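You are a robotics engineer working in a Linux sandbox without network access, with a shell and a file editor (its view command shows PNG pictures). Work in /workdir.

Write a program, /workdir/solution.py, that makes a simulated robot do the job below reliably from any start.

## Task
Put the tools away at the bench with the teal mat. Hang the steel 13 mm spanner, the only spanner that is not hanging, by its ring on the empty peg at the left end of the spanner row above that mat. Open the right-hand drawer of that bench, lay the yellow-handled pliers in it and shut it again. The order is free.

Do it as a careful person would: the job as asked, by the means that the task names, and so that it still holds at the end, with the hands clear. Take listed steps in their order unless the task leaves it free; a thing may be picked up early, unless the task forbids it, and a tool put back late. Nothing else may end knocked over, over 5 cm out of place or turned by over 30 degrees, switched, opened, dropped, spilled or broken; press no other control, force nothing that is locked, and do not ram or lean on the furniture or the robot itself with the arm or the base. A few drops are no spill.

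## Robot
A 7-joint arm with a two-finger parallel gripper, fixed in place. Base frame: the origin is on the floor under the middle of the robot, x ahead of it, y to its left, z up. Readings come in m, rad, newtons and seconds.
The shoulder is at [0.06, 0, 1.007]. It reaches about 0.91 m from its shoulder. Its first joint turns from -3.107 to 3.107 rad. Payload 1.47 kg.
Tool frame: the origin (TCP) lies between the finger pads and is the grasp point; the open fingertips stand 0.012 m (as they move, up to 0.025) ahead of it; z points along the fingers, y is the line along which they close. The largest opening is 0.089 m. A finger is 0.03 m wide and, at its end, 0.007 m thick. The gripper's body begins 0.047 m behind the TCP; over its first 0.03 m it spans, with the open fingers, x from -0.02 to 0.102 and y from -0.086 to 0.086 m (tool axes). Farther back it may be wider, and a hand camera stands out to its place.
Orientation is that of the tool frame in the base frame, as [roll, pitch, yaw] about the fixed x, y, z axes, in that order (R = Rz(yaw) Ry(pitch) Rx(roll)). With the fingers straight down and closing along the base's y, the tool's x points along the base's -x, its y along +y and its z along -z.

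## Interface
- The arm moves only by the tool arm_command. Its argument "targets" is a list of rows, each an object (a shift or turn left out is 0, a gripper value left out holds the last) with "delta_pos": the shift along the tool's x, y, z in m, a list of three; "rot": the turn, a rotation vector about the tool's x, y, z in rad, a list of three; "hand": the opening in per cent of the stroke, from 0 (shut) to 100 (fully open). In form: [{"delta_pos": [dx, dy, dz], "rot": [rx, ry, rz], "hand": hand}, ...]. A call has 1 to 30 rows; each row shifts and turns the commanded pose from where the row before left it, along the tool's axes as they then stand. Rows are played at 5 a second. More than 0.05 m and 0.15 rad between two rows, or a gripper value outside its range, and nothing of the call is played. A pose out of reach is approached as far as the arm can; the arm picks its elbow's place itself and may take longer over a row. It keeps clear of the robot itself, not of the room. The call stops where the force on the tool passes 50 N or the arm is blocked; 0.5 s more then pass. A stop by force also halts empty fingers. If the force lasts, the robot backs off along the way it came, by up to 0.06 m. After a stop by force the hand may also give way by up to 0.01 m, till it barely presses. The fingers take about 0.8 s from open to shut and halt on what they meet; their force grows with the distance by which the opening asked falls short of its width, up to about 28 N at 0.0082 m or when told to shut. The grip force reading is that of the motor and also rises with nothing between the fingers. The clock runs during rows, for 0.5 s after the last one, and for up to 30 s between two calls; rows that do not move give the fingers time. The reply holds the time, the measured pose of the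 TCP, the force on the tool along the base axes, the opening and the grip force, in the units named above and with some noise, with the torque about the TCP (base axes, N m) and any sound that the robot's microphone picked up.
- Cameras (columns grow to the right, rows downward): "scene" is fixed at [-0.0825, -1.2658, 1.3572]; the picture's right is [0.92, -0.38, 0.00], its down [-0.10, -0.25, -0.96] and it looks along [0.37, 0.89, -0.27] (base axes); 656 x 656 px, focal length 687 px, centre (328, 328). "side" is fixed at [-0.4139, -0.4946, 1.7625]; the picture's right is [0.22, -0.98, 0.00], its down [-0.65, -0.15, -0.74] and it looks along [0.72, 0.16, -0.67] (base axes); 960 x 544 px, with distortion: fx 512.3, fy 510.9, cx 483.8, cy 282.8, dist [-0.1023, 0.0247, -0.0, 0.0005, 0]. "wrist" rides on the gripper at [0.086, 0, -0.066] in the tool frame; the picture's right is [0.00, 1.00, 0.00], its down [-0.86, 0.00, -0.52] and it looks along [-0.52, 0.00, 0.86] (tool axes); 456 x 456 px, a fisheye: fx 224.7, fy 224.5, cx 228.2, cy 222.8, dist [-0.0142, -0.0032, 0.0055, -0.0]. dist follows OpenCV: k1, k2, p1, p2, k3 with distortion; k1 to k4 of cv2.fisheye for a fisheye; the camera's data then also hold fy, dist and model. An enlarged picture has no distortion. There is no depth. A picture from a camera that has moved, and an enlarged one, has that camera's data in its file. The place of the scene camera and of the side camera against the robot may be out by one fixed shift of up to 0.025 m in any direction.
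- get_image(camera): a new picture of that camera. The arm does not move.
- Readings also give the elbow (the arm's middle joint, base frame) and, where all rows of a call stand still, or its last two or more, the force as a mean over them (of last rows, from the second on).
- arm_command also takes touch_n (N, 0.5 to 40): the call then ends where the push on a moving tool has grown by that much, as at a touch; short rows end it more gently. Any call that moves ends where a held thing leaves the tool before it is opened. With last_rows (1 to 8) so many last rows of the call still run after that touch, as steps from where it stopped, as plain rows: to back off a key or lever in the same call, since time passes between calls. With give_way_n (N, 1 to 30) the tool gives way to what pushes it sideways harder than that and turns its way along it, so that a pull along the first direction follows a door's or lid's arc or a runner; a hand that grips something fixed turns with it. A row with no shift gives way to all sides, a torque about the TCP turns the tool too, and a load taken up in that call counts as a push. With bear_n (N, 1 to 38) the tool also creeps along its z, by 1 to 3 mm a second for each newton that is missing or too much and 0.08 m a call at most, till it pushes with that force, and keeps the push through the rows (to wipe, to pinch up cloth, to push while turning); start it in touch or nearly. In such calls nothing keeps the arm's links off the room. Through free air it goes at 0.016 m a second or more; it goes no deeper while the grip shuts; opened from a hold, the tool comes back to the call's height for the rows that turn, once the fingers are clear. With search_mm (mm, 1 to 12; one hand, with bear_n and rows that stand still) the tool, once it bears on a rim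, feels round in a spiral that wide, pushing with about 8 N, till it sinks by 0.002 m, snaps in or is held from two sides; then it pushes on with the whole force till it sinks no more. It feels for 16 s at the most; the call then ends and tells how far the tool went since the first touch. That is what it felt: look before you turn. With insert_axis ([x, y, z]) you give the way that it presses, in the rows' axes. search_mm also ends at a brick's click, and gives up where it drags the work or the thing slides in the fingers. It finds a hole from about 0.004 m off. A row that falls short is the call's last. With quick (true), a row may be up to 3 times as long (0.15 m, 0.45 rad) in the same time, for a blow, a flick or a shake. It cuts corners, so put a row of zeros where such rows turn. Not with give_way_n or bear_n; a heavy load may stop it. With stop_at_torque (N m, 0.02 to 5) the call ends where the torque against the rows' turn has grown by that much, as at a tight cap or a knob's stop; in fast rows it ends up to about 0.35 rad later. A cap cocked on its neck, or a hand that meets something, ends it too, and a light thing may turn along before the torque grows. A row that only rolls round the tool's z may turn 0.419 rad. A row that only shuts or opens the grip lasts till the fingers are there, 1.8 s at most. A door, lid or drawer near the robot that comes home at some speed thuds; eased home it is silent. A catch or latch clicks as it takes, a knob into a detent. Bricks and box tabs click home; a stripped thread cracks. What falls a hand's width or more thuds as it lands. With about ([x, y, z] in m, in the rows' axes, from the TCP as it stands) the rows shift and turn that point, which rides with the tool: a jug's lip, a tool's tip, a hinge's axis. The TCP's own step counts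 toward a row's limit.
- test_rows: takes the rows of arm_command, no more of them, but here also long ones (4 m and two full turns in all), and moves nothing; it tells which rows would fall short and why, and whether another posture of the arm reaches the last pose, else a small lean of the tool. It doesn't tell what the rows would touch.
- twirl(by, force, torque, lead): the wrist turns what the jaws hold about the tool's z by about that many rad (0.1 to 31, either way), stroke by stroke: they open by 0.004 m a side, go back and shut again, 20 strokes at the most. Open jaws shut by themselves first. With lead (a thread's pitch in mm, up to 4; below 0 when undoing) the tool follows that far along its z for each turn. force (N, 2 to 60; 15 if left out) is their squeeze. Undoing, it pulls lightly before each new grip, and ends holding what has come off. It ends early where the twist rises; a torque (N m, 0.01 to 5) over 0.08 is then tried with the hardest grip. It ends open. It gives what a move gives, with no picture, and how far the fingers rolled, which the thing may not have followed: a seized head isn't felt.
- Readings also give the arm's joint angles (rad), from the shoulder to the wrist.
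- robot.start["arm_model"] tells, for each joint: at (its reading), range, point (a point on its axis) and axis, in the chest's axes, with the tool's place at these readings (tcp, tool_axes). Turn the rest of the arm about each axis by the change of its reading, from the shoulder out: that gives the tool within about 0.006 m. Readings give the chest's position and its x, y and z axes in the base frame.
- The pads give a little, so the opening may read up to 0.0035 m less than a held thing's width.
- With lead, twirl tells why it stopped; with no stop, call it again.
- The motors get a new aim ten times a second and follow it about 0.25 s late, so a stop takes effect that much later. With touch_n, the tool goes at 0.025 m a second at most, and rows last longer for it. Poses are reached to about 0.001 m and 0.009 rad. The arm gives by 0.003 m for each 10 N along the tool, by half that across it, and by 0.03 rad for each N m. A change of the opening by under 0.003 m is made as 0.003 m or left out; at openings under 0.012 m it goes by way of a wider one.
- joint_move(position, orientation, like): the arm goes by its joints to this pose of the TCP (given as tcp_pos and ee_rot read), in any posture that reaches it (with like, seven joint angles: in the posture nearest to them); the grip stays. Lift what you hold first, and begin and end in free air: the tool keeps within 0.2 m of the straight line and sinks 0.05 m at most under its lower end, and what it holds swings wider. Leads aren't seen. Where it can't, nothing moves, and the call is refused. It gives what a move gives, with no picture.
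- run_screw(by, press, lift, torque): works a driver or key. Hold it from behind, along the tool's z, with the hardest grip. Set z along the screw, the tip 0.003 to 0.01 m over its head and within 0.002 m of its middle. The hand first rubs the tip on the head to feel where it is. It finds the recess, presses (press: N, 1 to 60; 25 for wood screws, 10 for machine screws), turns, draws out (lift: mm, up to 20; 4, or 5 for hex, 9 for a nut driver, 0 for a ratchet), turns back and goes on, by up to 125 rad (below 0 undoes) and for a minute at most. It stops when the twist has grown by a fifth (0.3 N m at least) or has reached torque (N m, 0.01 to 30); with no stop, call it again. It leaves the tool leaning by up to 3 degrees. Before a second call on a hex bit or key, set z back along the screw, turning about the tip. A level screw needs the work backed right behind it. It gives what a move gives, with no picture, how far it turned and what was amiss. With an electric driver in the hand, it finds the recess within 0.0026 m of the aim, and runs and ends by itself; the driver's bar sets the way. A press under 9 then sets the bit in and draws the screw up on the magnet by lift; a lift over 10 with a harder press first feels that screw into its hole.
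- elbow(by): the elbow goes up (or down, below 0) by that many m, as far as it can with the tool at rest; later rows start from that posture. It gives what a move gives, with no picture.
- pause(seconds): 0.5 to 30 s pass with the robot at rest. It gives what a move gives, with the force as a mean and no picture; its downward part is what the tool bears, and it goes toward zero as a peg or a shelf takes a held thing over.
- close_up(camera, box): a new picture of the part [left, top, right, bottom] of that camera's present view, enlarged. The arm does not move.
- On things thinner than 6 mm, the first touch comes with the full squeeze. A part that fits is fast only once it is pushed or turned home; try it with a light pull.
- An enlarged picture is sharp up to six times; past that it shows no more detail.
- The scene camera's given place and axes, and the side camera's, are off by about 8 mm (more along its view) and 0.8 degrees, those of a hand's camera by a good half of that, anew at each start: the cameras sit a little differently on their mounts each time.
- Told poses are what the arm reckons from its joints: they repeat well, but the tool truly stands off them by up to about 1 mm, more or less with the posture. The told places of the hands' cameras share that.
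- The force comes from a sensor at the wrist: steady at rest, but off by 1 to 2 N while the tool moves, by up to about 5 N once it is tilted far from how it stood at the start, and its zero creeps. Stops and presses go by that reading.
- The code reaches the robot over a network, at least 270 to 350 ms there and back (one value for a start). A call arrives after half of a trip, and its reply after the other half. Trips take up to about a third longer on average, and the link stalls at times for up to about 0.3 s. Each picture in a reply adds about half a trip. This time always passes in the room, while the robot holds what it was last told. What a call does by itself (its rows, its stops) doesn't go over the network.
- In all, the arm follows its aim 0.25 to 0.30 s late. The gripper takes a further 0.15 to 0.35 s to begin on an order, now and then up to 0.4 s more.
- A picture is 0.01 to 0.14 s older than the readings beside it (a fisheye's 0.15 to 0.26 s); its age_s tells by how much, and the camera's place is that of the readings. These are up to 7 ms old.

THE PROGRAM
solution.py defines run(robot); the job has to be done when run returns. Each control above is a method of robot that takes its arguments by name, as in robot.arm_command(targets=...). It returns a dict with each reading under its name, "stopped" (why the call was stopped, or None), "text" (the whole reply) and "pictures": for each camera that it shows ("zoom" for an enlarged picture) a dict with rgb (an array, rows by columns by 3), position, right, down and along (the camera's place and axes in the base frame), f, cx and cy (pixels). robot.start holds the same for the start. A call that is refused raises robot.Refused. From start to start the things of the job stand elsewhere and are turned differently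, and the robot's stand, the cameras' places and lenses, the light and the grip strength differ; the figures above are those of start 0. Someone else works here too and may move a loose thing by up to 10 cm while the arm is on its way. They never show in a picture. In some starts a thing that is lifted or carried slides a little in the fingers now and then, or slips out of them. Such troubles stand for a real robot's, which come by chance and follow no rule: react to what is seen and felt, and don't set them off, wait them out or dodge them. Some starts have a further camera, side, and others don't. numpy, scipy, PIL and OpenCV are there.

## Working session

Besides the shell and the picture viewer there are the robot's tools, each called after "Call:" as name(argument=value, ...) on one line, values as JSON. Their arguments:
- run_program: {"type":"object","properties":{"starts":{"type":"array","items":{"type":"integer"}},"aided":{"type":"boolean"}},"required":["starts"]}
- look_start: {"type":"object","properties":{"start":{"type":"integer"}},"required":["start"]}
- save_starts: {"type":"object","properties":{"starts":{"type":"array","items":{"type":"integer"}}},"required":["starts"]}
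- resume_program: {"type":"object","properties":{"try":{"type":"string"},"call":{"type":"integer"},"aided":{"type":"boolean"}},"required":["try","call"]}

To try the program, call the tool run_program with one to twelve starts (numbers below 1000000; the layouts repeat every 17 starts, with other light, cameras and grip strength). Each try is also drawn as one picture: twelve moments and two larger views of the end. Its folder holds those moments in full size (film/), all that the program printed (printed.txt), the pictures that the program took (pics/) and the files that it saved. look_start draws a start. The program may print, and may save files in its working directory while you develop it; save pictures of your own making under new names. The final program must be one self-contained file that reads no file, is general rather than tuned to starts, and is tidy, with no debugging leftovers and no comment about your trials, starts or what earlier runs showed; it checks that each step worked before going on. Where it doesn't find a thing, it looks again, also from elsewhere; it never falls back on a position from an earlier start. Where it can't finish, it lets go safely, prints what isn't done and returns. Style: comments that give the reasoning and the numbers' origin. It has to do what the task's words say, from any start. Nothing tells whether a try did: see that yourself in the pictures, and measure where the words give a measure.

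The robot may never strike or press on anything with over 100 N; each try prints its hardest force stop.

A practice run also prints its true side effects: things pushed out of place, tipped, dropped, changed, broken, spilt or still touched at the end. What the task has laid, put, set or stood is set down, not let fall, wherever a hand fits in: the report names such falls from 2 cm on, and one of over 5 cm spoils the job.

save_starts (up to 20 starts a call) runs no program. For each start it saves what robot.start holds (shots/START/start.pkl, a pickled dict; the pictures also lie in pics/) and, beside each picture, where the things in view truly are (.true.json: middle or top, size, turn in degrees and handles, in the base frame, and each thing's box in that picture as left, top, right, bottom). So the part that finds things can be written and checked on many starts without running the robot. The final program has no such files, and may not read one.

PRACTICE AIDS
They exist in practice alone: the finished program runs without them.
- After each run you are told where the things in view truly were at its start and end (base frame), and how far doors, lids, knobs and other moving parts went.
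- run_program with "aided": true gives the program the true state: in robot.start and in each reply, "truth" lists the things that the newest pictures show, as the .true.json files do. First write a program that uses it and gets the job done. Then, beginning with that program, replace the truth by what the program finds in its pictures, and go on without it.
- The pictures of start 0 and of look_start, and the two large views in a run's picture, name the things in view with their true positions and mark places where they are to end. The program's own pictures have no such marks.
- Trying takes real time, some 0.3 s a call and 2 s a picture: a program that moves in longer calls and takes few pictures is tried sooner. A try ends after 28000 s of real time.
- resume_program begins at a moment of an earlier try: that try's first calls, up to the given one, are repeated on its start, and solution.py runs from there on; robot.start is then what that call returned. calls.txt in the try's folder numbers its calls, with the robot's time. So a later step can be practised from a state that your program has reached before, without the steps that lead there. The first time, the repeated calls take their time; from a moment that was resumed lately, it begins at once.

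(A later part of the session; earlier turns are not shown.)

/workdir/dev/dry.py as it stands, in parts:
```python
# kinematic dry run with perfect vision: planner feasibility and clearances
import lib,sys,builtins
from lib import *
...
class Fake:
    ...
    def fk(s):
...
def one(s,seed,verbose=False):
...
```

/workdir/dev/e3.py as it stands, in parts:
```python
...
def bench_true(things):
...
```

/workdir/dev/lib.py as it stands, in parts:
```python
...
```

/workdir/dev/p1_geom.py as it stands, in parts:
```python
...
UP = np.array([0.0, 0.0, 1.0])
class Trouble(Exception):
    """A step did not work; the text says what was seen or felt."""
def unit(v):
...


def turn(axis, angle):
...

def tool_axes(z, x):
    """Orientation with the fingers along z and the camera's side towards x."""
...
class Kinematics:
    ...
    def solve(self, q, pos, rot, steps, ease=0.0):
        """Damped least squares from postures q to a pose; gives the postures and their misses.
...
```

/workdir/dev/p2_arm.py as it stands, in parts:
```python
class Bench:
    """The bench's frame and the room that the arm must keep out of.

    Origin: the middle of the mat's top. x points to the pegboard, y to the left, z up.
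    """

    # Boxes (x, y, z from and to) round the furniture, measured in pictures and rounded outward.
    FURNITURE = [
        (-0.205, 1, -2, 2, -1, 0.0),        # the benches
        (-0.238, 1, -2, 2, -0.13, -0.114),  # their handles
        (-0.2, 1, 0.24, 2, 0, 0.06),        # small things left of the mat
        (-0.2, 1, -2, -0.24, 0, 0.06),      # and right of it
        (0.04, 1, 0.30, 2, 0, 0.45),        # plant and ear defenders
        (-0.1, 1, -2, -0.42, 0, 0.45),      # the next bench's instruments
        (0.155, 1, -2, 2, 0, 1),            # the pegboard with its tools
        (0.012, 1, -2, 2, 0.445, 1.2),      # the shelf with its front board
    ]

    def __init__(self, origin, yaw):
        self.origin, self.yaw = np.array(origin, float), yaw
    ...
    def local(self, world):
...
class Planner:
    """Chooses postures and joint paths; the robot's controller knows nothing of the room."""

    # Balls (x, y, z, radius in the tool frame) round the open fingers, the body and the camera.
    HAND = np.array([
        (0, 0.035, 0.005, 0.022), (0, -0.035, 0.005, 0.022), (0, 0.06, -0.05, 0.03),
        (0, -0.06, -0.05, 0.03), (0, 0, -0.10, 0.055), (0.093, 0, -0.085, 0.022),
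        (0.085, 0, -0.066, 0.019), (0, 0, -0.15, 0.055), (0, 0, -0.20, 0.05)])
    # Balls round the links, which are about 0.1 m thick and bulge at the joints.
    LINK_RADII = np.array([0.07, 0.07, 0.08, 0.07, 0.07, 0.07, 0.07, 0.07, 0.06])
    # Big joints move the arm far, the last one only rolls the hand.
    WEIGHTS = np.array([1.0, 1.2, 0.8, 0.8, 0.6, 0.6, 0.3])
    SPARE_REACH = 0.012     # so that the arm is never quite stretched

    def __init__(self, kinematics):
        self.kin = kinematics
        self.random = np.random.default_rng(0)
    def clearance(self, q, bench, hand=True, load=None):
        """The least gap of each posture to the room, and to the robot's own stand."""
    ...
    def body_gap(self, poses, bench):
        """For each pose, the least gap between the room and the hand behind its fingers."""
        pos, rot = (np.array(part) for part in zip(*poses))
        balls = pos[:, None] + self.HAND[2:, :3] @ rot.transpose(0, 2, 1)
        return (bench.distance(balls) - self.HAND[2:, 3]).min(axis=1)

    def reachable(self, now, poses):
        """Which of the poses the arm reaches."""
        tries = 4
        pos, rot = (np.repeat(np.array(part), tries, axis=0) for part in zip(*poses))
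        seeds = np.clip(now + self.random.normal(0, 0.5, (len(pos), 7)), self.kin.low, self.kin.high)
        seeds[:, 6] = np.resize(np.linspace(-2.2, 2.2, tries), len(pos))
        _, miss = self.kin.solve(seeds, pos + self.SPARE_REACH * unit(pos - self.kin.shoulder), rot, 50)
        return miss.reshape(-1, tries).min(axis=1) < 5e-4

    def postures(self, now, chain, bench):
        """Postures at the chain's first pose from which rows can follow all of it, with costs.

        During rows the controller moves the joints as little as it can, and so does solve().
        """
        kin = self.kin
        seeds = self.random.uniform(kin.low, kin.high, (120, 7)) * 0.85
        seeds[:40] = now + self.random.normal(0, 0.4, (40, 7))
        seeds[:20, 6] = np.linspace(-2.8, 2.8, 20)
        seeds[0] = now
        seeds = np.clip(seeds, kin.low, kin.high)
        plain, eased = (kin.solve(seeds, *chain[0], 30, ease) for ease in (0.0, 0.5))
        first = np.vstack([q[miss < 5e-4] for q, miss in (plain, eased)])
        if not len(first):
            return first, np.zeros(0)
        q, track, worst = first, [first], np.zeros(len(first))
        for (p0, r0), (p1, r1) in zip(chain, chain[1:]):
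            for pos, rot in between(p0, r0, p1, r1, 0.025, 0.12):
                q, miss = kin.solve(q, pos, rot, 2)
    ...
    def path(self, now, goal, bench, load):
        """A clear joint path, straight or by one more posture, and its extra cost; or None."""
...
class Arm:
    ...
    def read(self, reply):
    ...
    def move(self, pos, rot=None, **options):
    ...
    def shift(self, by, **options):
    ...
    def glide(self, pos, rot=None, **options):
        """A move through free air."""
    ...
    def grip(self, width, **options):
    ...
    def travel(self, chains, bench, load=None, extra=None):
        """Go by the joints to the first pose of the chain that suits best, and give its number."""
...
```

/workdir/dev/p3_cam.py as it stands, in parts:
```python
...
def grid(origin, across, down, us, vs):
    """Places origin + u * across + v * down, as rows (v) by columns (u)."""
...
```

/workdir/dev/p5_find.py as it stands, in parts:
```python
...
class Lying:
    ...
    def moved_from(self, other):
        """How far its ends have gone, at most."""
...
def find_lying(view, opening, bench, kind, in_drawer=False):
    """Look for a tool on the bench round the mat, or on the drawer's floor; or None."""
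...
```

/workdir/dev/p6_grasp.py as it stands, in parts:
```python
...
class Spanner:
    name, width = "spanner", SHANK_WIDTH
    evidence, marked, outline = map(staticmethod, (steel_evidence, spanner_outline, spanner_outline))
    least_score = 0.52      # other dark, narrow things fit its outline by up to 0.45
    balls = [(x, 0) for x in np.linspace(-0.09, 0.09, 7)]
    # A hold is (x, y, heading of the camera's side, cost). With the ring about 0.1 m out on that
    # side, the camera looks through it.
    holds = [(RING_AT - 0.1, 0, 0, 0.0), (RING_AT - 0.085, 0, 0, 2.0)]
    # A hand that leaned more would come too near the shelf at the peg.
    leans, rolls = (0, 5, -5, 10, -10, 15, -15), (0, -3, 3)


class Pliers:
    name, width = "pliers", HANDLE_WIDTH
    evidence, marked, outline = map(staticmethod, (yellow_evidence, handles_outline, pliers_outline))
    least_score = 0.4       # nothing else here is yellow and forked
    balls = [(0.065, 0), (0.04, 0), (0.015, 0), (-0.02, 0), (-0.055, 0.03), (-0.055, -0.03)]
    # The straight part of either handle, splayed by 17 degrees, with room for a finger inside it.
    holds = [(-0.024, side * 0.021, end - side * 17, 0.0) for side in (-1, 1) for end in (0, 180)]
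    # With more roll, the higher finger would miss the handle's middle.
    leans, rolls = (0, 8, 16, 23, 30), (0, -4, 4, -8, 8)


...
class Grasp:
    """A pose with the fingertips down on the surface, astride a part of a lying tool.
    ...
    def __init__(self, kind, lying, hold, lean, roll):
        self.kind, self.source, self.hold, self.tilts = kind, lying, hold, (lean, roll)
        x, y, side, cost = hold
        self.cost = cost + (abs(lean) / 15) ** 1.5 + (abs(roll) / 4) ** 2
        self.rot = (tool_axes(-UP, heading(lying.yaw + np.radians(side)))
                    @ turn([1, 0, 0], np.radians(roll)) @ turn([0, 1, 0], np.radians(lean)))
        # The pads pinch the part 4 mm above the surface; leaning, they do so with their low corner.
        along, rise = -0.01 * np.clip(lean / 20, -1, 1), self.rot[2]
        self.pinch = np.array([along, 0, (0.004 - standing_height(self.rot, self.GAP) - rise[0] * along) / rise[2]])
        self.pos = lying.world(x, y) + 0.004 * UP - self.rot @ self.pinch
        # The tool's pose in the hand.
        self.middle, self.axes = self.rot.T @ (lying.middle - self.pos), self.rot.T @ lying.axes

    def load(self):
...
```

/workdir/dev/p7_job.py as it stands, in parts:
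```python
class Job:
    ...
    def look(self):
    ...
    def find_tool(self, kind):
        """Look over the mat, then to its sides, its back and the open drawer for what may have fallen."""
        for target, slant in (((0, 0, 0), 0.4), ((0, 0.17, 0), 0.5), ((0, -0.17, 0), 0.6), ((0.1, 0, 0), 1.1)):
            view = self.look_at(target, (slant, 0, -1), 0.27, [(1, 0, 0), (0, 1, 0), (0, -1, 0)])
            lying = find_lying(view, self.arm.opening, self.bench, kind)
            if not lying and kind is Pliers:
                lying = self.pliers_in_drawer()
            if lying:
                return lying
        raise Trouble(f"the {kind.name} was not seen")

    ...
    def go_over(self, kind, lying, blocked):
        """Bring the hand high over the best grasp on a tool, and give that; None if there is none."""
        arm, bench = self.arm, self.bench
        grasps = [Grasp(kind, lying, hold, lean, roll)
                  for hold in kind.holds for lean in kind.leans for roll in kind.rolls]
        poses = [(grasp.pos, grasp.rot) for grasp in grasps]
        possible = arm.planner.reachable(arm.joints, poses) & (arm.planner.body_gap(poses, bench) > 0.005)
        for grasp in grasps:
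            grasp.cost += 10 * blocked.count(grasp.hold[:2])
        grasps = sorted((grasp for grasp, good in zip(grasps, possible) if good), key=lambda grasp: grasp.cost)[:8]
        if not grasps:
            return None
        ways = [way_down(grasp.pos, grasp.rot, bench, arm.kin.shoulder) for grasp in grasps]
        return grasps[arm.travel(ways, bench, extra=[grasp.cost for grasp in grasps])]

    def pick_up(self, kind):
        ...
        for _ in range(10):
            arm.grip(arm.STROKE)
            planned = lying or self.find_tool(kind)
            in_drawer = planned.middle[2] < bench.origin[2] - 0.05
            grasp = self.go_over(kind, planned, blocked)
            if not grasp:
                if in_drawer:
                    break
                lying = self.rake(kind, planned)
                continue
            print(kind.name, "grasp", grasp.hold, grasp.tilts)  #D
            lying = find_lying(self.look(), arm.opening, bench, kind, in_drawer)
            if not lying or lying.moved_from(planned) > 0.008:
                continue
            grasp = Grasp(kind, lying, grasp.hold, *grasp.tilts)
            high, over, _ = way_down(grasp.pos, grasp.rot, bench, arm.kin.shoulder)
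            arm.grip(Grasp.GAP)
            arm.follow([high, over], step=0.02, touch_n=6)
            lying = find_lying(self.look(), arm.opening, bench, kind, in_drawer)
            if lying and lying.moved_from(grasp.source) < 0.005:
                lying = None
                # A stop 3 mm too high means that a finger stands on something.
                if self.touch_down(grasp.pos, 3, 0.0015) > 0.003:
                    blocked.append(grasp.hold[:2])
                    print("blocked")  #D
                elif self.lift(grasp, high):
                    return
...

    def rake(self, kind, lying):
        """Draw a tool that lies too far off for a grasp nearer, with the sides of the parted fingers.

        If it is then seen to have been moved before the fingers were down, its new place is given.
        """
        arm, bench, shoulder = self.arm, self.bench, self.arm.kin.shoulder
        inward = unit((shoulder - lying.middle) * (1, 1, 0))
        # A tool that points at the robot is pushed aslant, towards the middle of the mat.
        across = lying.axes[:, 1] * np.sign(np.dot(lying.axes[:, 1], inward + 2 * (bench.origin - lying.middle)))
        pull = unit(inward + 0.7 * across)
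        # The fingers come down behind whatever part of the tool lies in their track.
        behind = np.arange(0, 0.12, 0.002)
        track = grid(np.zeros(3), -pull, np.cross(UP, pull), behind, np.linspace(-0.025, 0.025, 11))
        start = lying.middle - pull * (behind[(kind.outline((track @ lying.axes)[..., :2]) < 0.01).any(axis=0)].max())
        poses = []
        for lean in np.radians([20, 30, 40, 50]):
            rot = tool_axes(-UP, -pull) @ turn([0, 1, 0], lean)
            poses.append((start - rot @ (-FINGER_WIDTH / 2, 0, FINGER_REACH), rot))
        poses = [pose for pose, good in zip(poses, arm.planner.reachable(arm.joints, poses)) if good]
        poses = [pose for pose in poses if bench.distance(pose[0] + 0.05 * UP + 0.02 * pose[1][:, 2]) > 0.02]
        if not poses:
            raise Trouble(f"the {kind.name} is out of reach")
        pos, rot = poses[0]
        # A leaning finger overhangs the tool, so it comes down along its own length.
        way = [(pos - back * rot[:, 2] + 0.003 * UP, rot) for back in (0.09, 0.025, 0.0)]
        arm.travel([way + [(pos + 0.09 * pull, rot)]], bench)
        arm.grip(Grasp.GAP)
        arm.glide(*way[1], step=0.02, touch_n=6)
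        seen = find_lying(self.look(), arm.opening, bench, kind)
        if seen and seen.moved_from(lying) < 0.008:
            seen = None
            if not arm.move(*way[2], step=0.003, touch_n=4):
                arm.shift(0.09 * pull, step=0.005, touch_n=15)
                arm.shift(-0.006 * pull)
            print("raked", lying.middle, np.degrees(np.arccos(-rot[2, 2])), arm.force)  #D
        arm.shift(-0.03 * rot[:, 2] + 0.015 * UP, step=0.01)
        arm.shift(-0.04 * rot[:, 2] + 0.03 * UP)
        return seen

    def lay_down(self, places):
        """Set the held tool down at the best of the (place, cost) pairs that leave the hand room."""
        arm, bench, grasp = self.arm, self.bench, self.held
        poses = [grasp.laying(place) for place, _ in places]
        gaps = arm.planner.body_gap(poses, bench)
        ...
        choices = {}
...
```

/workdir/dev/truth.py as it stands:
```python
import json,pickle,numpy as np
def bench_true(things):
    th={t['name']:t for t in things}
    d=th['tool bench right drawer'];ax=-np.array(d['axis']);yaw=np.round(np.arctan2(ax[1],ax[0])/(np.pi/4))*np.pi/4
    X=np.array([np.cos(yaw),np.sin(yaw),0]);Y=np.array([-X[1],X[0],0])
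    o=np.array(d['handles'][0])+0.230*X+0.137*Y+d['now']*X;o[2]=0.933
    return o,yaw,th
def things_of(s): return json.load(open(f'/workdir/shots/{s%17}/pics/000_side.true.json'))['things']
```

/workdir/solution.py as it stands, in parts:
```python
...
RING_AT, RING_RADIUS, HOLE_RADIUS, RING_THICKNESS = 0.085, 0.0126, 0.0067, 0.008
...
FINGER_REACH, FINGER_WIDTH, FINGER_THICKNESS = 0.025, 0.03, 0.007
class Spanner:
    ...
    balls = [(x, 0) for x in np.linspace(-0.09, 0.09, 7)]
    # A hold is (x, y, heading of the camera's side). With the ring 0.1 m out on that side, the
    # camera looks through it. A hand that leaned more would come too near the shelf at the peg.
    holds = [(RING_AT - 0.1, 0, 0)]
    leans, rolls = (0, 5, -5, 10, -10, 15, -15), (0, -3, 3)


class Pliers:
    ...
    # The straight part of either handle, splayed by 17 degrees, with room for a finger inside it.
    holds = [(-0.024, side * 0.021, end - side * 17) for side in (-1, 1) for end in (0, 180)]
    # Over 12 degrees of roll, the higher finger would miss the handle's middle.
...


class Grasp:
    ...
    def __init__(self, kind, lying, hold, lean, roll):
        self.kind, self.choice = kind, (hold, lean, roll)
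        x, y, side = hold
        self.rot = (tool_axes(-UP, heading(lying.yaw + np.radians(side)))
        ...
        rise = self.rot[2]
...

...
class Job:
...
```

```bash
        pl=j.arm.planner;fr=sys._getframe(2);names=[]
        while fr: 
            if fr.f_code.co_name in Job.__dict__: names.append(fr.f_code.co_name)
            fr=fr.f_back
        g=min(pl.clearance(s.q[None],j.bench,hand=False)[0],pl.body_gap([s.fk()],j.bench)[0])
        s.worst.append((g,np.minimum(s.q-s.kin.low,s.kin.high-s.q).min(),kind,names[0]))
        if j.held and j.held.kind is Pliers: s.hi=max(s.hi,s.fk()[0][2]-0.933)
    def arm_command(s,targets,**o):
        assert len(targets)<=30
        for row in targets:
            d=np.array(row.get('delta_pos',[0,0,0]));w=np.array(row.get('rot',[0,0,0.]));assert np.linalg.norm(d)<=0.05 and np.linalg.norm(w)<=0.15
            s.pos=s.pos+s.rot@d;s.rot=s.rot@Rotation.from_rotvec(w).as_matrix();s.q=s.kin.solve(s.q[None],s.pos,s.rot,3)[0][0];s.note('row')
            if 'hand' in row: s.op=max(row['hand']*0.00089,0.011)
        if o.get('touch_n')==2.5: return s.reply('touch')
        return s.reply()
    def joint_move(s,position,orientation,like):
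        R=Rotation.from_euler('xyz',orientation).as_matrix();q=s.kin.solve(np.array(like)[None],np.array(position),R,5)[0][0];q0=s.q
        s.travel+=np.abs(q-q0).max()
        for k in range(1,9): s.q=q0+(q-q0)*k/8;s.note('jm')
        s.pos,s.rot=np.array(position),R;return s.reply()
    def pause(s,seconds): return s.reply()
def one(s,seed,verbose=False):
    rnd=np.random.default_rng(seed*100+s)
    st=pickle.load(open(f'/workdir/shots/{s}/start.pkl','rb'))
    try: things=things_of(s)
    except Exception as e: things=json.load(open(f'/workdir/shots/{s}/pics/000_scene.true.json'))['things']
    o,yaw,th=bench_true(things);B=Bench(o,yaw);r=Fake(st);job=r.job=Job(r);L={};ev=[]
    for K in(Spanner,Pliers):
        c=np.array(th[K.name]['centre']);c[2]=0.933;y=np.radians(th[K.name]['yaw'])
        if seed: c=c+heading(rnd.uniform(0,7))*rnd.uniform(0.04,0.1);y=y+rnd.uniform(-.3,.3) if seed%2 else rnd.uniform(0,7)
        L[K]=Lying(c,y)
    G['rough_bench']=lambda *a:B;G['fit_bench']=lambda *a:(B,np.zeros(6))
    class V: picture=None
    job.look=lambda:V;job.close_up=lambda *a:V
    G['next_peg']=G['peg_tip']=lambda *a:B.world([0.161,0.056,0.384])
    G['hanging_rings']=lambda *a:[B.world([0.19,0.056,0.37])] if job.hung else []
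    job.hung=False
    G['find_lying']=lambda v,op,b,K,in_drawer=False:L[K]
    def hr(view,pinch,ring,side): job.hung=True;return ring,unit(np.cross(ring-pinch,side))
    G['held_ring']=hr
    G['find_handle']=lambda v,b,xs:np.array([-0.231,-0.137,-0.121])-((b.drawer.pulled if b.drawer else 0),0,0)
    G['free_places']=lambda *a:[(Lying(B.world(p),y+B.yaw),c) for p,y,c in ROOM]
    def td(pos,push,step): job.arm.move(pos,step=0.01);return 0.0
    job.touch_down=td
    rk=job.rake
    def rake(K,l):
        ev.append('rake %s %.2f'%(K.name,np.linalg.norm((l.middle-r.kin.shoulder)[:2])));rk(K,l);L[K]=Lying(l.middle+0.06*unit((r.kin.shoulder-l.middle)*(1,1,0)),l.yaw)
    job.rake=rake
    def pr(*a):
        if verbose: builtins.print(*a)
        if len(a)>1 and a[1]=='grasp': ev.append(str(a[3]))
        if ':' in str(a[0]): ev.append(a[0])
    G['print']=pr;t=time.time()
    for step in(job.survey,job.stow_spanner,job.stow_pliers,job.shut_drawer): attempt(job,step,2)
    w=min(r.worst);m=min(r.worst,key=lambda x:x[1])
    builtins.print('%2d/%d gap %.3f %s %s lim %.2f %s travel %.0f hi %.2f t %.0f'%(s,seed,w[0],w[2],w[3],m[1],m[3],r.travel,r.hi,time.time()-t),*ev,flush=True)
    return job
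if __name__=='__main__':
    print(len(ROOM))
    for seed in eval(sys.argv[1]):
        for s in eval(sys.argv[2]): one(s,seed,len(sys.argv)>3)
E
export OMP_NUM_THREADS=1 OPENBLAS_NUM_THREADS=1; (python3 dry.py [0] "range(0,9)" > d1.txt 2>&1 & python3 dry.py [0] "range(9,17)" > d2.txt 2>&1; wait); cat d1.txt d2.txt
```

```text
<string>:398: UserWarning: Gimbal lock detected. Setting third angle to zero since it is not possible to uniquely determine all angles.
<string>:343: UserWarning: Gimbal lock detected. Setting third angle to zero since it is not possible to uniquely determine all angles.
695
Traceback (most recent call last):
  File "/workdir/dev/dry.py", line 79, in <module>
    for s in eval(sys.argv[2]): one(s,seed,len(sys.argv)>3)
                                ~~~^^^^^^^^^^^^^^^^^^^^^^^^
  File "/workdir/dev/dry.py", line 72, in one
    for step in(job.survey,job.stow_spanner,job.stow_pliers,job.shut_drawer): attempt(job,step,2)
                                                                              ~~~~~~~^^^^^^^^^^^^
  File "<string>", line 1462, in attempt
  File "<string>", line 1350, in stow_spanner
  File "<string>", line 1090, in find_peg
  File "/workdir/dev/dry.py", line 69, in pr
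    if len(a)>1 and a[1]=='grasp': ev.append(str(a[3]))
                    ^^^^^^^^^^^^^
ValueError: The truth value of an array with more than one element is ambiguous. Use a.any() or a.all()
<string>:398: UserWarning: Gimbal lock detected. Setting third angle to zero since it is not possible to uniquely determine all angles.
<string>:343: UserWarning: Gimbal lock detected. Setting third angle to zero since it is not possible to uniquely determine all angles.
695
Traceback (most recent call last):
  File "/workdir/dev/dry.py", line 79, in <module>
    for s in eval(sys.argv[2]): one(s,seed,len(sys.argv)>3)
                                ~~~^^^^^^^^^^^^^^^^^^^^^^^^
  File "/workdir/dev/dry.py", line 72, in one
    for step in(job.survey,job.stow_spanner,job.stow_pliers,job.shut_drawer): attempt(job,step,2)
                                                                              ~~~~~~~^^^^^^^^^^^^
  File "<string>", line 1462, in attempt
  File "<string>", line 1350, in stow_spanner
  File "<string>", line 1090, in find_peg
  File "/workdir/dev/dry.py", line 69, in pr
    if len(a)>1 and a[1]=='grasp': ev.append(str(a[3]))
                    ^^^^^^^^^^^^^
ValueError: The truth value of an array with more than one element is ambiguous. Use a.any() or a.all()
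```

```bash
cd /workdir/dev; sed -i "s/if len(a)>1 and a\[1\]=='grasp'/if len(a)>1 and str(a[1])=='grasp'/; s/^import lib,sys,builtins/import warnings;warnings.simplefilter('ignore')\nimport lib,sys,builtins/" dry.py
cat > dry.sh <<'E'
export OMP_NUM_THREADS=1 OPENBLAS_NUM_THREADS=1; cd /workdir/dev; (python3 dry.py "$1" "range(0,9)" > d1.txt 2>&1 & python3 dry.py "$1" "range(9,17)" > d2.txt 2>&1; wait); cat d1.txt d2.txt
E
sh dry.sh [0]
```

```text
695
 0/0 gap -0.040 row slide_drawer lim 0.41 look_at travel 21 hi 0.11 t 7 (0, 0) (8, 0)
 1/0 gap -0.040 row slide_drawer lim 0.41 look_at travel 26 hi 0.12 t 7 (0, 0) (0, -4)
 2/0 gap -0.040 row slide_drawer lim 0.45 look_at travel 29 hi 0.14 t 7 (0, 0) (8, 0)
 3/0 gap -0.040 row slide_drawer lim 0.15 look_at travel 39 hi 0.12 t 8 (-15, -3) stow spanner: no clear way to the next pose was found (0, 0) (0, 0)
 4/0 gap -0.040 row slide_drawer lim 0.10 look_at travel 25 hi 0.12 t 6 (0, 0) (0, 0)
 5/0 gap -0.040 row slide_drawer lim 0.41 look_at travel 27 hi 0.11 t 7 (-5, 0) (23, 0)
 6/0 gap -0.040 row slide_drawer lim 0.46 pick_up travel 29 hi 0.12 t 7 (0, 0) (8, 0)
 7/0 gap -0.040 row slide_drawer lim 0.45 look_at travel 25 hi 0.11 t 7 (0, 0) (8, 0)
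 8/0 gap -0.040 row slide_drawer lim 0.20 look_at travel 24 hi 0.11 t 7 (5, 0) (30, 0)
695
 9/0 gap -0.040 row slide_drawer lim 0.45 look_at travel 29 hi 0.12 t 7 (0, 0) rake pliers 0.73 stow pliers: the pliers is out of reach (16, -8)
10/0 gap -0.040 row slide_drawer lim 0.45 find_peg travel 25 hi 0.11 t 7 (0, 0) (23, 0)
11/0 gap -0.040 row slide_drawer lim 0.43 look_at travel 31 hi 0.11 t 7 (0, 0) (23, 0)
12/0 gap -0.040 row slide_drawer lim 0.32 slide_drawer travel 34 hi 0.13 t 7 (-5, -3) (0, 0)
13/0 gap -0.040 row slide_drawer lim 0.10 look_at travel 24 hi 0.11 t 7 (0, 0) (16, 0)
14/0 gap -0.040 row slide_drawer lim 0.47 look_at travel 22 hi 0.12 t 7 (0, 0) (8, 0)
15/0 gap -0.040 row slide_drawer lim 0.44 look_at travel 26 hi 0.11 t 7 (0, 0) (8, 0)
16/0 gap -0.040 row slide_drawer lim 0.49 look_at travel 28 hi 0.12 t 7 (0, 0) (0, 0)
```

```bash
cd /workdir/dev; python3 - <<'E'
s=open('p2_arm.py').read()
a=s.index("    def reachable");b=s.index("    def postures")
s=s[:a]+'''    def plain_postures(self, pos):
        """For each place, six postures that point at it, elbow up, with the hand rolled differently."""
        away = np.repeat(np.atleast_2d(pos) - self.kin.shoulder, 6, axis=0)
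        q = np.tile([0, 0.7, 0, 1.9, 0, 1.2, 0], (len(away), 1))
        q[:, 0] = np.arctan2(away[:, 1], away[:, 0])
        q[:, 6] = np.resize(np.linspace(-2.7, 2.7, 6), len(q))
        return q

    def reachable(self, poses):
        """Which of the poses the arm reaches."""
        pos, rot = (np.array(part) for part in zip(*poses))
        farther = pos + self.SPARE_REACH * unit(pos - self.kin.shoulder)
        _, miss = self.kin.solve(self.plain_postures(pos), farther.repeat(6, axis=0), rot.repeat(6, axis=0), 50)
        return miss.reshape(-1, 6).min(axis=1) < 1e-3

'''+s[b:]
s=s.replace("""        seeds[0] = now
""","""        seeds[0], seeds[-6:] = now, self.plain_postures(chain[0][0])
""")
open('p2_arm.py','w').write(s)
s=open('p7_job.py').read().replace("reachable(arm.joints, poses)","reachable(poses)");open('p7_job.py','w').write(s)
s=open('dry.py').read().replace("pl.body_gap([s.fk()],j.bench)[0])","1 if (kind,names[0])==('row','slide_drawer') else pl.body_gap([s.fk()],j.bench)[0])");open('dry.py','w').write(s)
E
sh dry.sh [0,1]
```

```text
695
 0/0 gap 0.007 row thread lim 0.41 look_at travel 21 hi 0.11 t 7 (0, 0) (8, 0)
 1/0 gap 0.007 row thread lim 0.41 look_at travel 24 hi 0.12 t 7 (0, 0) (0, -4)
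 2/0 gap 0.007 row thread lim 0.46 look_at travel 30 hi 0.12 t 7 (0, 0) (8, 0)
 3/0 gap 0.007 row thread lim 0.37 slide_drawer travel 31 hi 0.13 t 8 (0, 0) (0, 0)
 4/0 gap 0.007 row thread lim 0.10 look_at travel 25 hi 0.12 t 7 (0, 0) (0, 0)
 5/0 gap 0.003 row thread lim 0.41 look_at travel 27 hi 0.11 t 7 (-5, 0) (23, 0)
 6/0 gap 0.007 row thread lim 0.45 pick_up travel 29 hi 0.13 t 7 (0, 0) (8, 0)
 7/0 gap 0.007 row thread lim 0.45 look_at travel 24 hi 0.11 t 8 (0, 0) (8, 0)
 8/0 gap 0.008 row thread lim 0.20 look_at travel 25 hi 0.11 t 7 (5, 0) (30, 0)
 0/1 gap 0.007 row thread lim 0.41 look_at travel 22 hi 0.11 t 8 (0, 0) (16, 0)
 1/1 gap 0.007 row thread lim 0.41 look_at travel 23 hi 0.11 t 7 (0, 0) (0, 0)
 2/1 gap 0.007 row thread lim 0.45 look_at travel 31 hi 0.11 t 8 rake spanner 0.70 (0, 0) (23, 0)
 3/1 gap 0.007 row thread lim 0.39 slide_drawer travel 31 hi 0.15 t 8 (0, 0) (8, 0)
 4/1 gap 0.000 row thread lim 0.10 look_at travel 25 hi 0.12 t 7 (-10, 0) (0, 0)
 5/1 gap 0.007 row thread lim 0.41 look_at travel 27 hi 0.11 t 7 (0, 0) (8, 0)
 6/1 gap 0.003 row thread lim 0.37 pick_up travel 30 hi 0.12 t 7 (-5, 0) (0, 0)
 7/1 gap 0.007 row thread lim 0.46 look_at travel 24 hi 0.12 t 7 (0, 0) (8, 0)
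 8/1 gap 0.008 row thread lim 0.20 look_at travel 27 hi 0.12 t 7 (5, 0) (16, 4)
695
 9/0 gap 0.007 row thread lim 0.45 look_at travel 29 hi 0.13 t 7 (0, 0) (16, -4)
10/0 gap 0.007 row thread lim 0.45 find_peg travel 25 hi 0.11 t 7 (0, 0) (23, 0)
11/0 gap 0.007 row thread lim 0.55 look_at travel 29 hi 0.11 t 7 (0, 0) (16, 0)
12/0 gap 0.000 row thread lim 0.21 slide_drawer travel 37 hi 0.11 t 8 (-10, 0) (0, 0)
13/0 gap 0.007 row thread lim 0.10 look_at travel 26 hi 0.11 t 7 (0, 0) (8, 0)
14/0 gap 0.007 row thread lim 0.44 slide_drawer travel 21 hi 0.12 t 7 (0, 0) (8, 0)
15/0 gap 0.007 row thread lim 0.44 look_at travel 26 hi 0.11 t 7 (0, 0) (8, 0)
16/0 gap 0.007 row thread lim 0.28 look_at travel 30 hi 0.11 t 8 (0, 0) (0, 0)
 9/1 gap 0.007 row thread lim 0.45 look_at travel 30 hi 0.11 t 8 (0, 0) (23, -4)
10/1 gap 0.006 row thread lim 0.45 lift travel 25 hi 0.12 t 7 (0, 3) (8, 0)
11/1 gap 0.007 row thread lim 0.55 look_at travel 29 hi 0.12 t 7 (0, 0) (8, 0)
12/1 gap 0.000 row thread lim 0.21 slide_drawer travel 36 hi 0.12 t 7 (-10, 0) (0, 0)
13/1 gap 0.007 row thread lim 0.10 look_at travel 26 hi 0.11 t 7 (0, 0) (0, 0)
14/1 gap 0.007 row thread lim 0.46 look_at travel 20 hi 0.00 t 6 (0, 0) rake pliers 0.80 stow pliers: the pliers is out of reach rake pliers 0.80 stow pliers: the pliers is out of reach
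15/1 gap 0.007 row thread lim 0.44 look_at travel 26 hi 0.11 t 7 (0, 0) (8, 0)
16/1 gap 0.003 row thread lim 0.53 slide_drawer travel 28 hi 0.14 t 7 (-5, 0) (0, -4)
```

```bash
cd /workdir/dev; python3 - <<'E'
s=open('p7_job.py').read()
a=s.index("    def rake(");b=s.index("    def lay_down")
s=s[:a]+'''    def rake(self, kind, lying):
        """Draw a tool that lies too far off for a grasp nearer, with the side of the shut fingers."""
        arm, bench = self.arm, self.bench
        inward = unit((arm.kin.shoulder - lying.middle) * (1, 1, 0))
        # The fingers start in a free spot just behind a part of the tool, in line with its middle
        # if that can be, so that it turns little.
        span = np.arange(-0.12, 0.12, 0.004)
        spots = grid(np.zeros(3), inward, np.cross(UP, inward), span, span).reshape(-1, 3)
        free, ahead = (kind.outline(((spots + by * inward) @ lying.axes)[:, :2]) for by in (0, 0.024))
        spots = spots[(free > 0.012) & (ahead < 0.002) & (ahead > -0.002)]
        poses, costs = [], []
        for lean in (25, 40, 55):
            rot = tool_axes(-UP, -inward) @ turn([0, 1, 0], np.radians(lean))
            poses += [(lying.middle + spot - rot @ (-FINGER_WIDTH / 2, 0, FINGER_REACH), rot) for spot in spots]
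            costs += list(lean / 1000 + np.abs(np.cross(spots, inward)[:, 2]))
        possible = arm.planner.reachable(poses) & (arm.planner.body_gap(poses, bench) > 0.005)
        if not possible.any():
            raise Trouble(f"the {kind.name} lay out of reach")
        pos, rot = poses[np.argmin(np.where(possible, costs, np.inf))]
        # A leaning finger overhangs the tool, so it comes down along its own length, to 2 mm over
        # the surface.
        low, up = pos + 0.002 * UP, -rot[:, 2] / -rot[2, 2]
        high, over = low + 0.08 * up, low + 0.018 * up
        arm.travel([[(place, rot) for place in (high, low, low + 0.09 * inward)]], bench)
        arm.glide(over, step=0.02, touch_n=6)
        seen = find_lying(self.look(), arm.opening, bench, kind)
        if seen and seen.moved_from(lying) < 0.008:
            arm.grip(0)
            if not arm.move(low, step=0.003, touch_n=4):
                arm.shift(0.09 * inward, step=0.005, touch_n=15)
                arm.shift(-0.004 * inward)
            print("raked", bench.local(lying.middle), bench.local(pos), np.degrees(np.arccos(-rot[2, 2])), arm.force)  #D
        arm.shift(0.05 * up, step=0.01)

'''+s[b:]
s=s.replace("""                lying = self.rake(kind, planned)
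                continue""","""                self.rake(kind, planned)
                lying = None
                continue""")
s=s.replace("""        arm.glide(over, step=0.02, touch_n=6)
        seen""","""        arm.grip(Grasp.GAP)
        arm.glide(over, step=0.02, touch_n=6)
        seen""")
s=s.replace('f"the {kind.name} was not seen"','f"no {kind.name} could be seen"')
open('p7_job.py','w').write(s)
E
sh dry.sh [2,3,5] | awk '{ if ($3<0.0 || /rake|:/ || $7<0.15) print }'
```

```text
695
 4/2 gap 0.007 row thread lim 0.10 look_at travel 23 hi 0.12 t 7 (0, 0) (0, 0)
 5/2 gap 0.007 row thread lim 0.41 look_at travel 35 hi 0.11 t 9 rake spanner 0.70 (0, 0) rake pliers 0.85 (23, 0)
 1/3 gap 0.007 row thread lim 0.41 look_at travel 27 hi 0.12 t 8 (0, 0) rake pliers 0.78 (8, 4)
 4/3 gap 0.007 row thread lim 0.10 look_at travel 29 hi 0.16 t 9 (0, 0) (16, 4)
 4/5 gap 0.006 row rake lim 0.10 look_at travel 30 hi 0.12 t 11 (0, 0) rake pliers 0.77 (0, 4)
 5/5 gap 0.000 row thread lim 0.41 look_at travel 29 hi 0.11 t 11 (-10, 0) rake pliers 0.87 (30, 0)
 8/5 gap 0.007 row rake lim 0.20 look_at travel 26 hi 0.14 t 9 (5, 0) rake pliers 0.81 (23, 0)
695
 9/2 gap 0.001 row rake lim 0.45 slide_drawer travel 28 hi 0.11 t 7 rake spanner 0.63 rake spanner 0.57 stow spanner: the spanner lay out of reach rake spanner 0.57 stow spanner: the spanner lay out of reach (30, 0)
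13/2 gap 0.007 row thread lim 0.10 look_at travel 24 hi 0.12 t 8 (0, 0) (0, 0)
14/2 gap -0.012 row rake lim 0.60 look_at travel 22 hi 0.11 t 8 rake spanner 0.58 rake spanner 0.52 stow spanner: the spanner lay out of reach rake spanner 0.52 stow spanner: the spanner lay out of reach (23, 0)
12/3 gap 0.005 row pick_up lim 0.22 slide_drawer travel 41 hi 0.13 t 9 (-15, -3) stow spanner: no clear way to the next pose was found (-15, -3) stow spanner: no clear way to the next pose was found (0, 0)
13/3 gap 0.007 row thread lim 0.10 look_at travel 24 hi 0.12 t 9 (0, 0) (0, 0)
14/3 gap -0.008 row thread lim 0.44 look_at travel 21 hi 0.12 t 9 (0, 3) (8, 0)
12/5 gap -0.001 row thread lim 0.15 look_at travel 36 hi 0.14 t 10 (-15, 0) (0, 0)
13/5 gap 0.006 row thread lim 0.10 look_at travel 20 hi 0.11 t 10 (0, 3) (0, 0)
```

```bash
cd /workdir/dev; cat > t17.py <<'E'
from dry import *
orig=Planner.plans
def plans(self,now,chains,bench,load,extra):
    name=sys._getframe(2).f_code.co_name
    if name in('go_over','hang'):
        print(name,'now',now.round(2))
        for k,ch in enumerate(chains):
            q,c=self.postures(now,ch,bench)
            print('  ',k,round(extra[k],2),len(q),*((q[c.argmin()].round(2),c.min().round(2),self.clearance(q[c.argmin()][None],bench,load=load).round(3)) if len(q) else ()))
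    r=orig(self,now,chains,bench,load,extra)
    if name in('go_over','hang'): print('   ->',[(round(c,2),w,len(p)) for c,w,p in r])
    return r
Planner.plans=plans
Job.stow_pliers=lambda s:None
one(12,0);one(12,3)
E
python3 t17.py 2>&1 | head -60; python3 - <<'E'
import sys;sys.path.insert(0,'/workdir/dev')
from lib import *
seen={}
for s in range(17):
  for cam in('scene','side','wrist'):
    f=f'/workdir/shots/{s}/pics/000_{cam}.true.json'
    if not os.path.exists(f): continue
    o,yaw,th=bench_true(json.load(open(f'/workdir/shots/{s}/pics/000_scene.true.json'))['things'] if 0 else things_of(s) if os.path.exists(f'/workdir/shots/{s}/pics/000_side.true.json') else json.load(open(f'/workdir/shots/{s}/pics/000_scene.true.json'))['things']);B=Bench(o,yaw)
    for t in json.load(open(f))['things']:
        c=t.get('centre',t.get('top'));p=B.local(c)
        if -0.02<p[2]<0.12 and abs(p[1])<0.5 and t['name'] not in('spanner','pliers'): seen.setdefault((t['name'],round(p[1],1)),(p.round(3),t.get('size'),round(t.get('yaw',0)-np.degrees(yaw))))
for k,v in seen.items(): print(k[0],*v)
E
```

```text
go_over now [ 0.48  0.7   1.68  1.55  2.13 -1.17 -2.54]
   0 0.0 19 [ 1.62  0.54  0.13  1.08 -0.07  1.52  2.73] 4.13 [0.046]
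   1 0.19 15 [ 1.67  0.71  0.1   0.79 -0.1   1.73  2.73] 4.4 [0.048]
   2 0.19 8 [1.67 0.42 0.01 1.28 0.04 1.37 2.67] 3.99 [0.038]
   3 0.54 14 [1.64 0.32 0.03 1.44 0.08 1.22 2.64] 3.62 [0.044]
   4 0.56 11 [1.63 0.58 0.08 1.   0.   1.58 2.69] 3.83 [0.049]
   5 0.56 9 [ 1.73  0.5  -0.01  1.15 -0.04  1.48  2.72] 4.71 [0.03]
   6 0.75 18 [ 1.62  0.66  0.24  0.89 -0.22  1.68  2.8 ] 4.69 [0.048]
   7 0.75 23 [1.59 0.46 0.09 1.22 0.05 1.42 2.66] 3.52 [0.049]
   -> [(np.float64(4.12), 3, 1), (np.float64(4.54), 3, 1), (np.float64(4.66), 0, 2)]
hang now [1.62 0.32 0.05 1.44 0.07 1.22 2.64]
   0 0.0 105 [ 1.53  0.19  0.05  1.71 -0.06  0.19  0.06] 2.13 [0.04]
   -> [(np.float64(2.13), 0, 1), (np.float64(2.2), 0, 1), (np.float64(2.22), 0, 1)]
12/0 gap 0.000 row thread lim 0.40 look_at travel 20 hi 0.00 t 3 (-10, 0)
go_over now [ 0.48  0.7   1.68  1.55  2.13 -1.17 -2.54]
   0 3.56 40 [1.49 0.1  0.21 1.76 0.16 1.08 2.6 ] 3.17 [0.055]
   -> [(np.float64(6.74), 0, 1), (np.float64(7.07), 0, 1), (np.float64(7.44), 0, 1)]
hang now [1.45 0.1  0.25 1.76 0.16 1.08 2.6 ]
   0 0.0 0
   -> []
hang now [1.45 0.1  0.25 1.76 0.16 1.08 2.6 ]
   0 0.0 0
   -> []
hang now [1.45 0.1  0.25 1.76 0.16 1.08 2.6 ]
   0 0.0 0
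   -> []
go_over now [ 1.02 -0.25  0.41  2.18  0.28  0.64 -0.3 ]
   0 3.56 79 [1.48 0.1  0.22 1.76 0.16 1.08 2.6 ] 1.41 [0.055]
   -> [(np.float64(4.98), 0, 1), (np.float64(5.4), 0, 1), (np.float64(5.74), 0, 1)]
hang now [1.46 0.1  0.24 1.76 0.16 1.08 2.6 ]
   0 0.0 0
   -> []
hang now [1.46 0.1  0.24 1.76 0.16 1.08 2.6 ]
   0 0.0 0
   -> []
hang now [1.46 0.1  0.24 1.76 0.16 1.08 2.6 ]
   0 0.0 0
   -> []
12/3 gap 0.005 row pick_up lim 0.40 look_at travel 25 hi 0.00 t 4 (-15, -3) stow spanner: no clear way to the next pose was found (-15, -3) stow spanner: no clear way to the next pose was found
plastic tray liner [-0.082  0.435 -0.002] [0.14, 0.2, 0.003] -88
multimeter [-0.012  0.31   0.023] [0.085, 0.165, 0.052] -82
screw tray [-0.037  0.435  0.008] [0.11, 0.09, 0.016] -90
```

```bash
cd /workdir/dev; python3 - <<'E'
s=open('p2_arm.py').read()
s=s.replace("(-0.2, 1, 0.24, 2, 0, 0.06),        # small","(-0.2, 1, 0.255, 2, 0, 0.052),      # small").replace("(-0.2, 1, -2, -0.24, 0, 0.06),      # and","(-0.2, 1, -2, -0.28, 0, 0.052),     # and")
a=s.index("    # Balls (x, y, z, radius");b=s.index("    # Balls round the links")
s=s[:a]+'''    # Balls (x, y, z, radius in the tool frame) round the hand's body and its camera, and round
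    # these with the open fingers.
    BODY = np.array([
        (0, 0.04, -0.055, 0.028), (0, -0.04, -0.055, 0.028), (0, 0, -0.10, 0.055), (0, 0, -0.15, 0.055),
        (0, 0, -0.20, 0.05), (0.093, 0, -0.085, 0.022), (0.085, 0, -0.066, 0.019)])
    HAND = np.vstack([BODY, [(0, 0.035, 0.005, 0.022), (0, -0.035, 0.005, 0.022),
                             (0, 0.06, -0.05, 0.03), (0, -0.06, -0.05, 0.03)]])
'''+s[b:]
s=s.replace("self.HAND[2:, :3]","self.BODY[:, :3]").replace("self.HAND[2:, 3]","self.BODY[:, 3]").replace("between the room and the hand behind its fingers","between the room and the hand behind its nearly shut fingers")
open('p2_arm.py','w').write(s)
s=open('p6_grasp.py').read()
s=s.replace("""    # A hold is (x, y, heading of the camera's side, cost). With the ring about 0.1 m out on that
    # side, the camera looks through it.
    holds = [(RING_AT - 0.1, 0, 0, 0.0), (RING_AT - 0.085, 0, 0, 2.0)]
    # A hand that leaned more would come too near the shelf at the peg.
    leans, rolls = (0, 5, -5, 10, -10, 15, -15), (0, -3, 3)
""","""    # A hold is (x, y, heading of the camera's side). With the ring 0.1 m out on that side, the
    # camera looks through it.
    holds = [(RING_AT - 0.1, 0, 0)]
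    # Leaning back brings the hand nearer to the shelf at the peg.
    leans, rolls, lean_cost = (0, 5, -5, 10, -10, 15), (0, -3, 3), 0.25
""")
s=s.replace("end - side * 17, 0.0)","end - side * 17)").replace("leans, rolls = (0, 8, 16, 23, 30), (0, -4, 4, -8, 8)","leans, rolls, lean_cost = (0, 8, 16, 23, 30), (0, -4, 4, -8, 8), 0.09")
s=s.replace("x, y, side, cost = hold","x, y, side = hold").replace("self.cost = cost + (abs(lean) / 15) ** 1.5 + (abs(roll) / 4) ** 2","self.cost = kind.lean_cost * abs(lean) + (roll / 3.5) ** 2")
open('p6_grasp.py','w').write(s)
s=open('p7_job.py').read()
s=s.replace("""        possible = arm.planner.reachable(poses) & (arm.planner.body_gap(poses, bench) > 0.005)
        for grasp in grasps:
            grasp.cost += 10 * blocked.count(grasp.hold[:2])
""","""        # The boxes round the furniture are generous, and the way down ends at a touch.
        gaps = arm.planner.body_gap(poses, bench)
        possible = arm.planner.reachable(poses) & (gaps > -0.008) & [blocked.count(g.hold[:2]) < 2 for g in grasps]
        for grasp, gap in zip(grasps, gaps):
            grasp.cost += 10 * blocked.count(grasp.hold[:2]) + 300 * max(0.005 - gap, 0)
""")
open('p7_job.py','w').write(s)
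E
sh dry.sh [0,2,3,4,7] | awk '{ if ($3<0.0 || /rake|:/ || $7<0.10) print }'
```

```text
695
 5/2 gap 0.007 row thread lim 0.41 look_at travel 35 hi 0.11 t 8 rake spanner 0.70 (0, 0) rake pliers 0.85 (23, 0)
 1/3 gap 0.007 row thread lim 0.41 look_at travel 28 hi 0.12 t 8 (0, 0) rake pliers 0.78 (8, 4)
 5/4 gap 0.003 row thread lim 0.41 look_at travel 33 hi 0.11 t 7 (-5, 3) rake pliers 0.82 (30, 0)
 8/4 gap 0.007 row thread lim 0.20 look_at travel 26 hi 0.11 t 8 (0, 0) rake pliers 0.84 rake pliers 0.78 (0, -4)
 1/7 gap 0.007 row thread lim 0.41 look_at travel 27 hi 0.11 t 6 (0, 0) rake pliers 0.80 (30, -4)
 5/7 gap 0.007 row thread lim 0.41 look_at travel 32 hi 0.11 t 7 (0, 0) rake pliers 0.86 (30, 0)
 8/7 gap 0.007 row thread lim 0.20 look_at travel 29 hi 0.13 t 7 (0, 0) rake pliers 0.81 (23, 4)
695
 9/7 gap 0.007 row thread lim 0.45 look_at travel 33 hi 0.12 t 7 (0, 0) rake pliers 0.82 (23, -8)
12/7 gap 0.003 row thread lim 0.08 pick_up travel 36 hi 0.11 t 7 (-5, 0) (0, 0)
```

```bash
cd /workdir/dev; cat > build.sh <<'E'
cd /workdir
if [ "$1" = final ]; then cat dev/p[0-9]_*.py | grep -v '#D$' > solution.py; else cat dev/p[0-9]_*.py > solution.py; fi
python3 -c "import ast;ast.parse(open('/workdir/solution.py').read())"; wc -l solution.py
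E
sh build.sh; cat > logs.sh <<'E'
for d in /workdir/runs/$1_start*; do echo "== $(basename $d)"; python3 - $d/log.txt <<'P'
import sys,re
out=[]
for l in open(sys.argv[1]):
    l=l.strip()
    l=re.sub(r'(\d\.\d{4})\d+',r'\1',l);l=re.sub(r'\s+',' ',l)
    if l.startswith('match'): p=l.replace('[',' ').replace(']',' ').split();out.append('m%s(%.3f %.3f %.0f|%.2f)'%(p[1][0],*map(float,p[2:6])));continue
    if l.startswith('ring ('): out.append('r'+l[5:l.index(')')+1]+l[l.index(')')+1:][:5]);continue
    if l.startswith('handle ('): out.append('h'+re.sub(r'array|[\[\]() ]','',l[6:]));continue
    if l.startswith('lifted'): l=l[:14]
    if l.startswith('ring moved'): l=l[5:l.index(']')+1]
    if l.startswith('tip'): l=l[:l.index(']')+1]
    if l.startswith(('slid','handle','gripped')) and len(sys.argv)<3 and 0: continue
    if l.startswith('handle'): l=l[:l.index(']')+1]
    out.append(l)
print('; '.join(out))
P
done
E
```

```text
1496 solution.py
```

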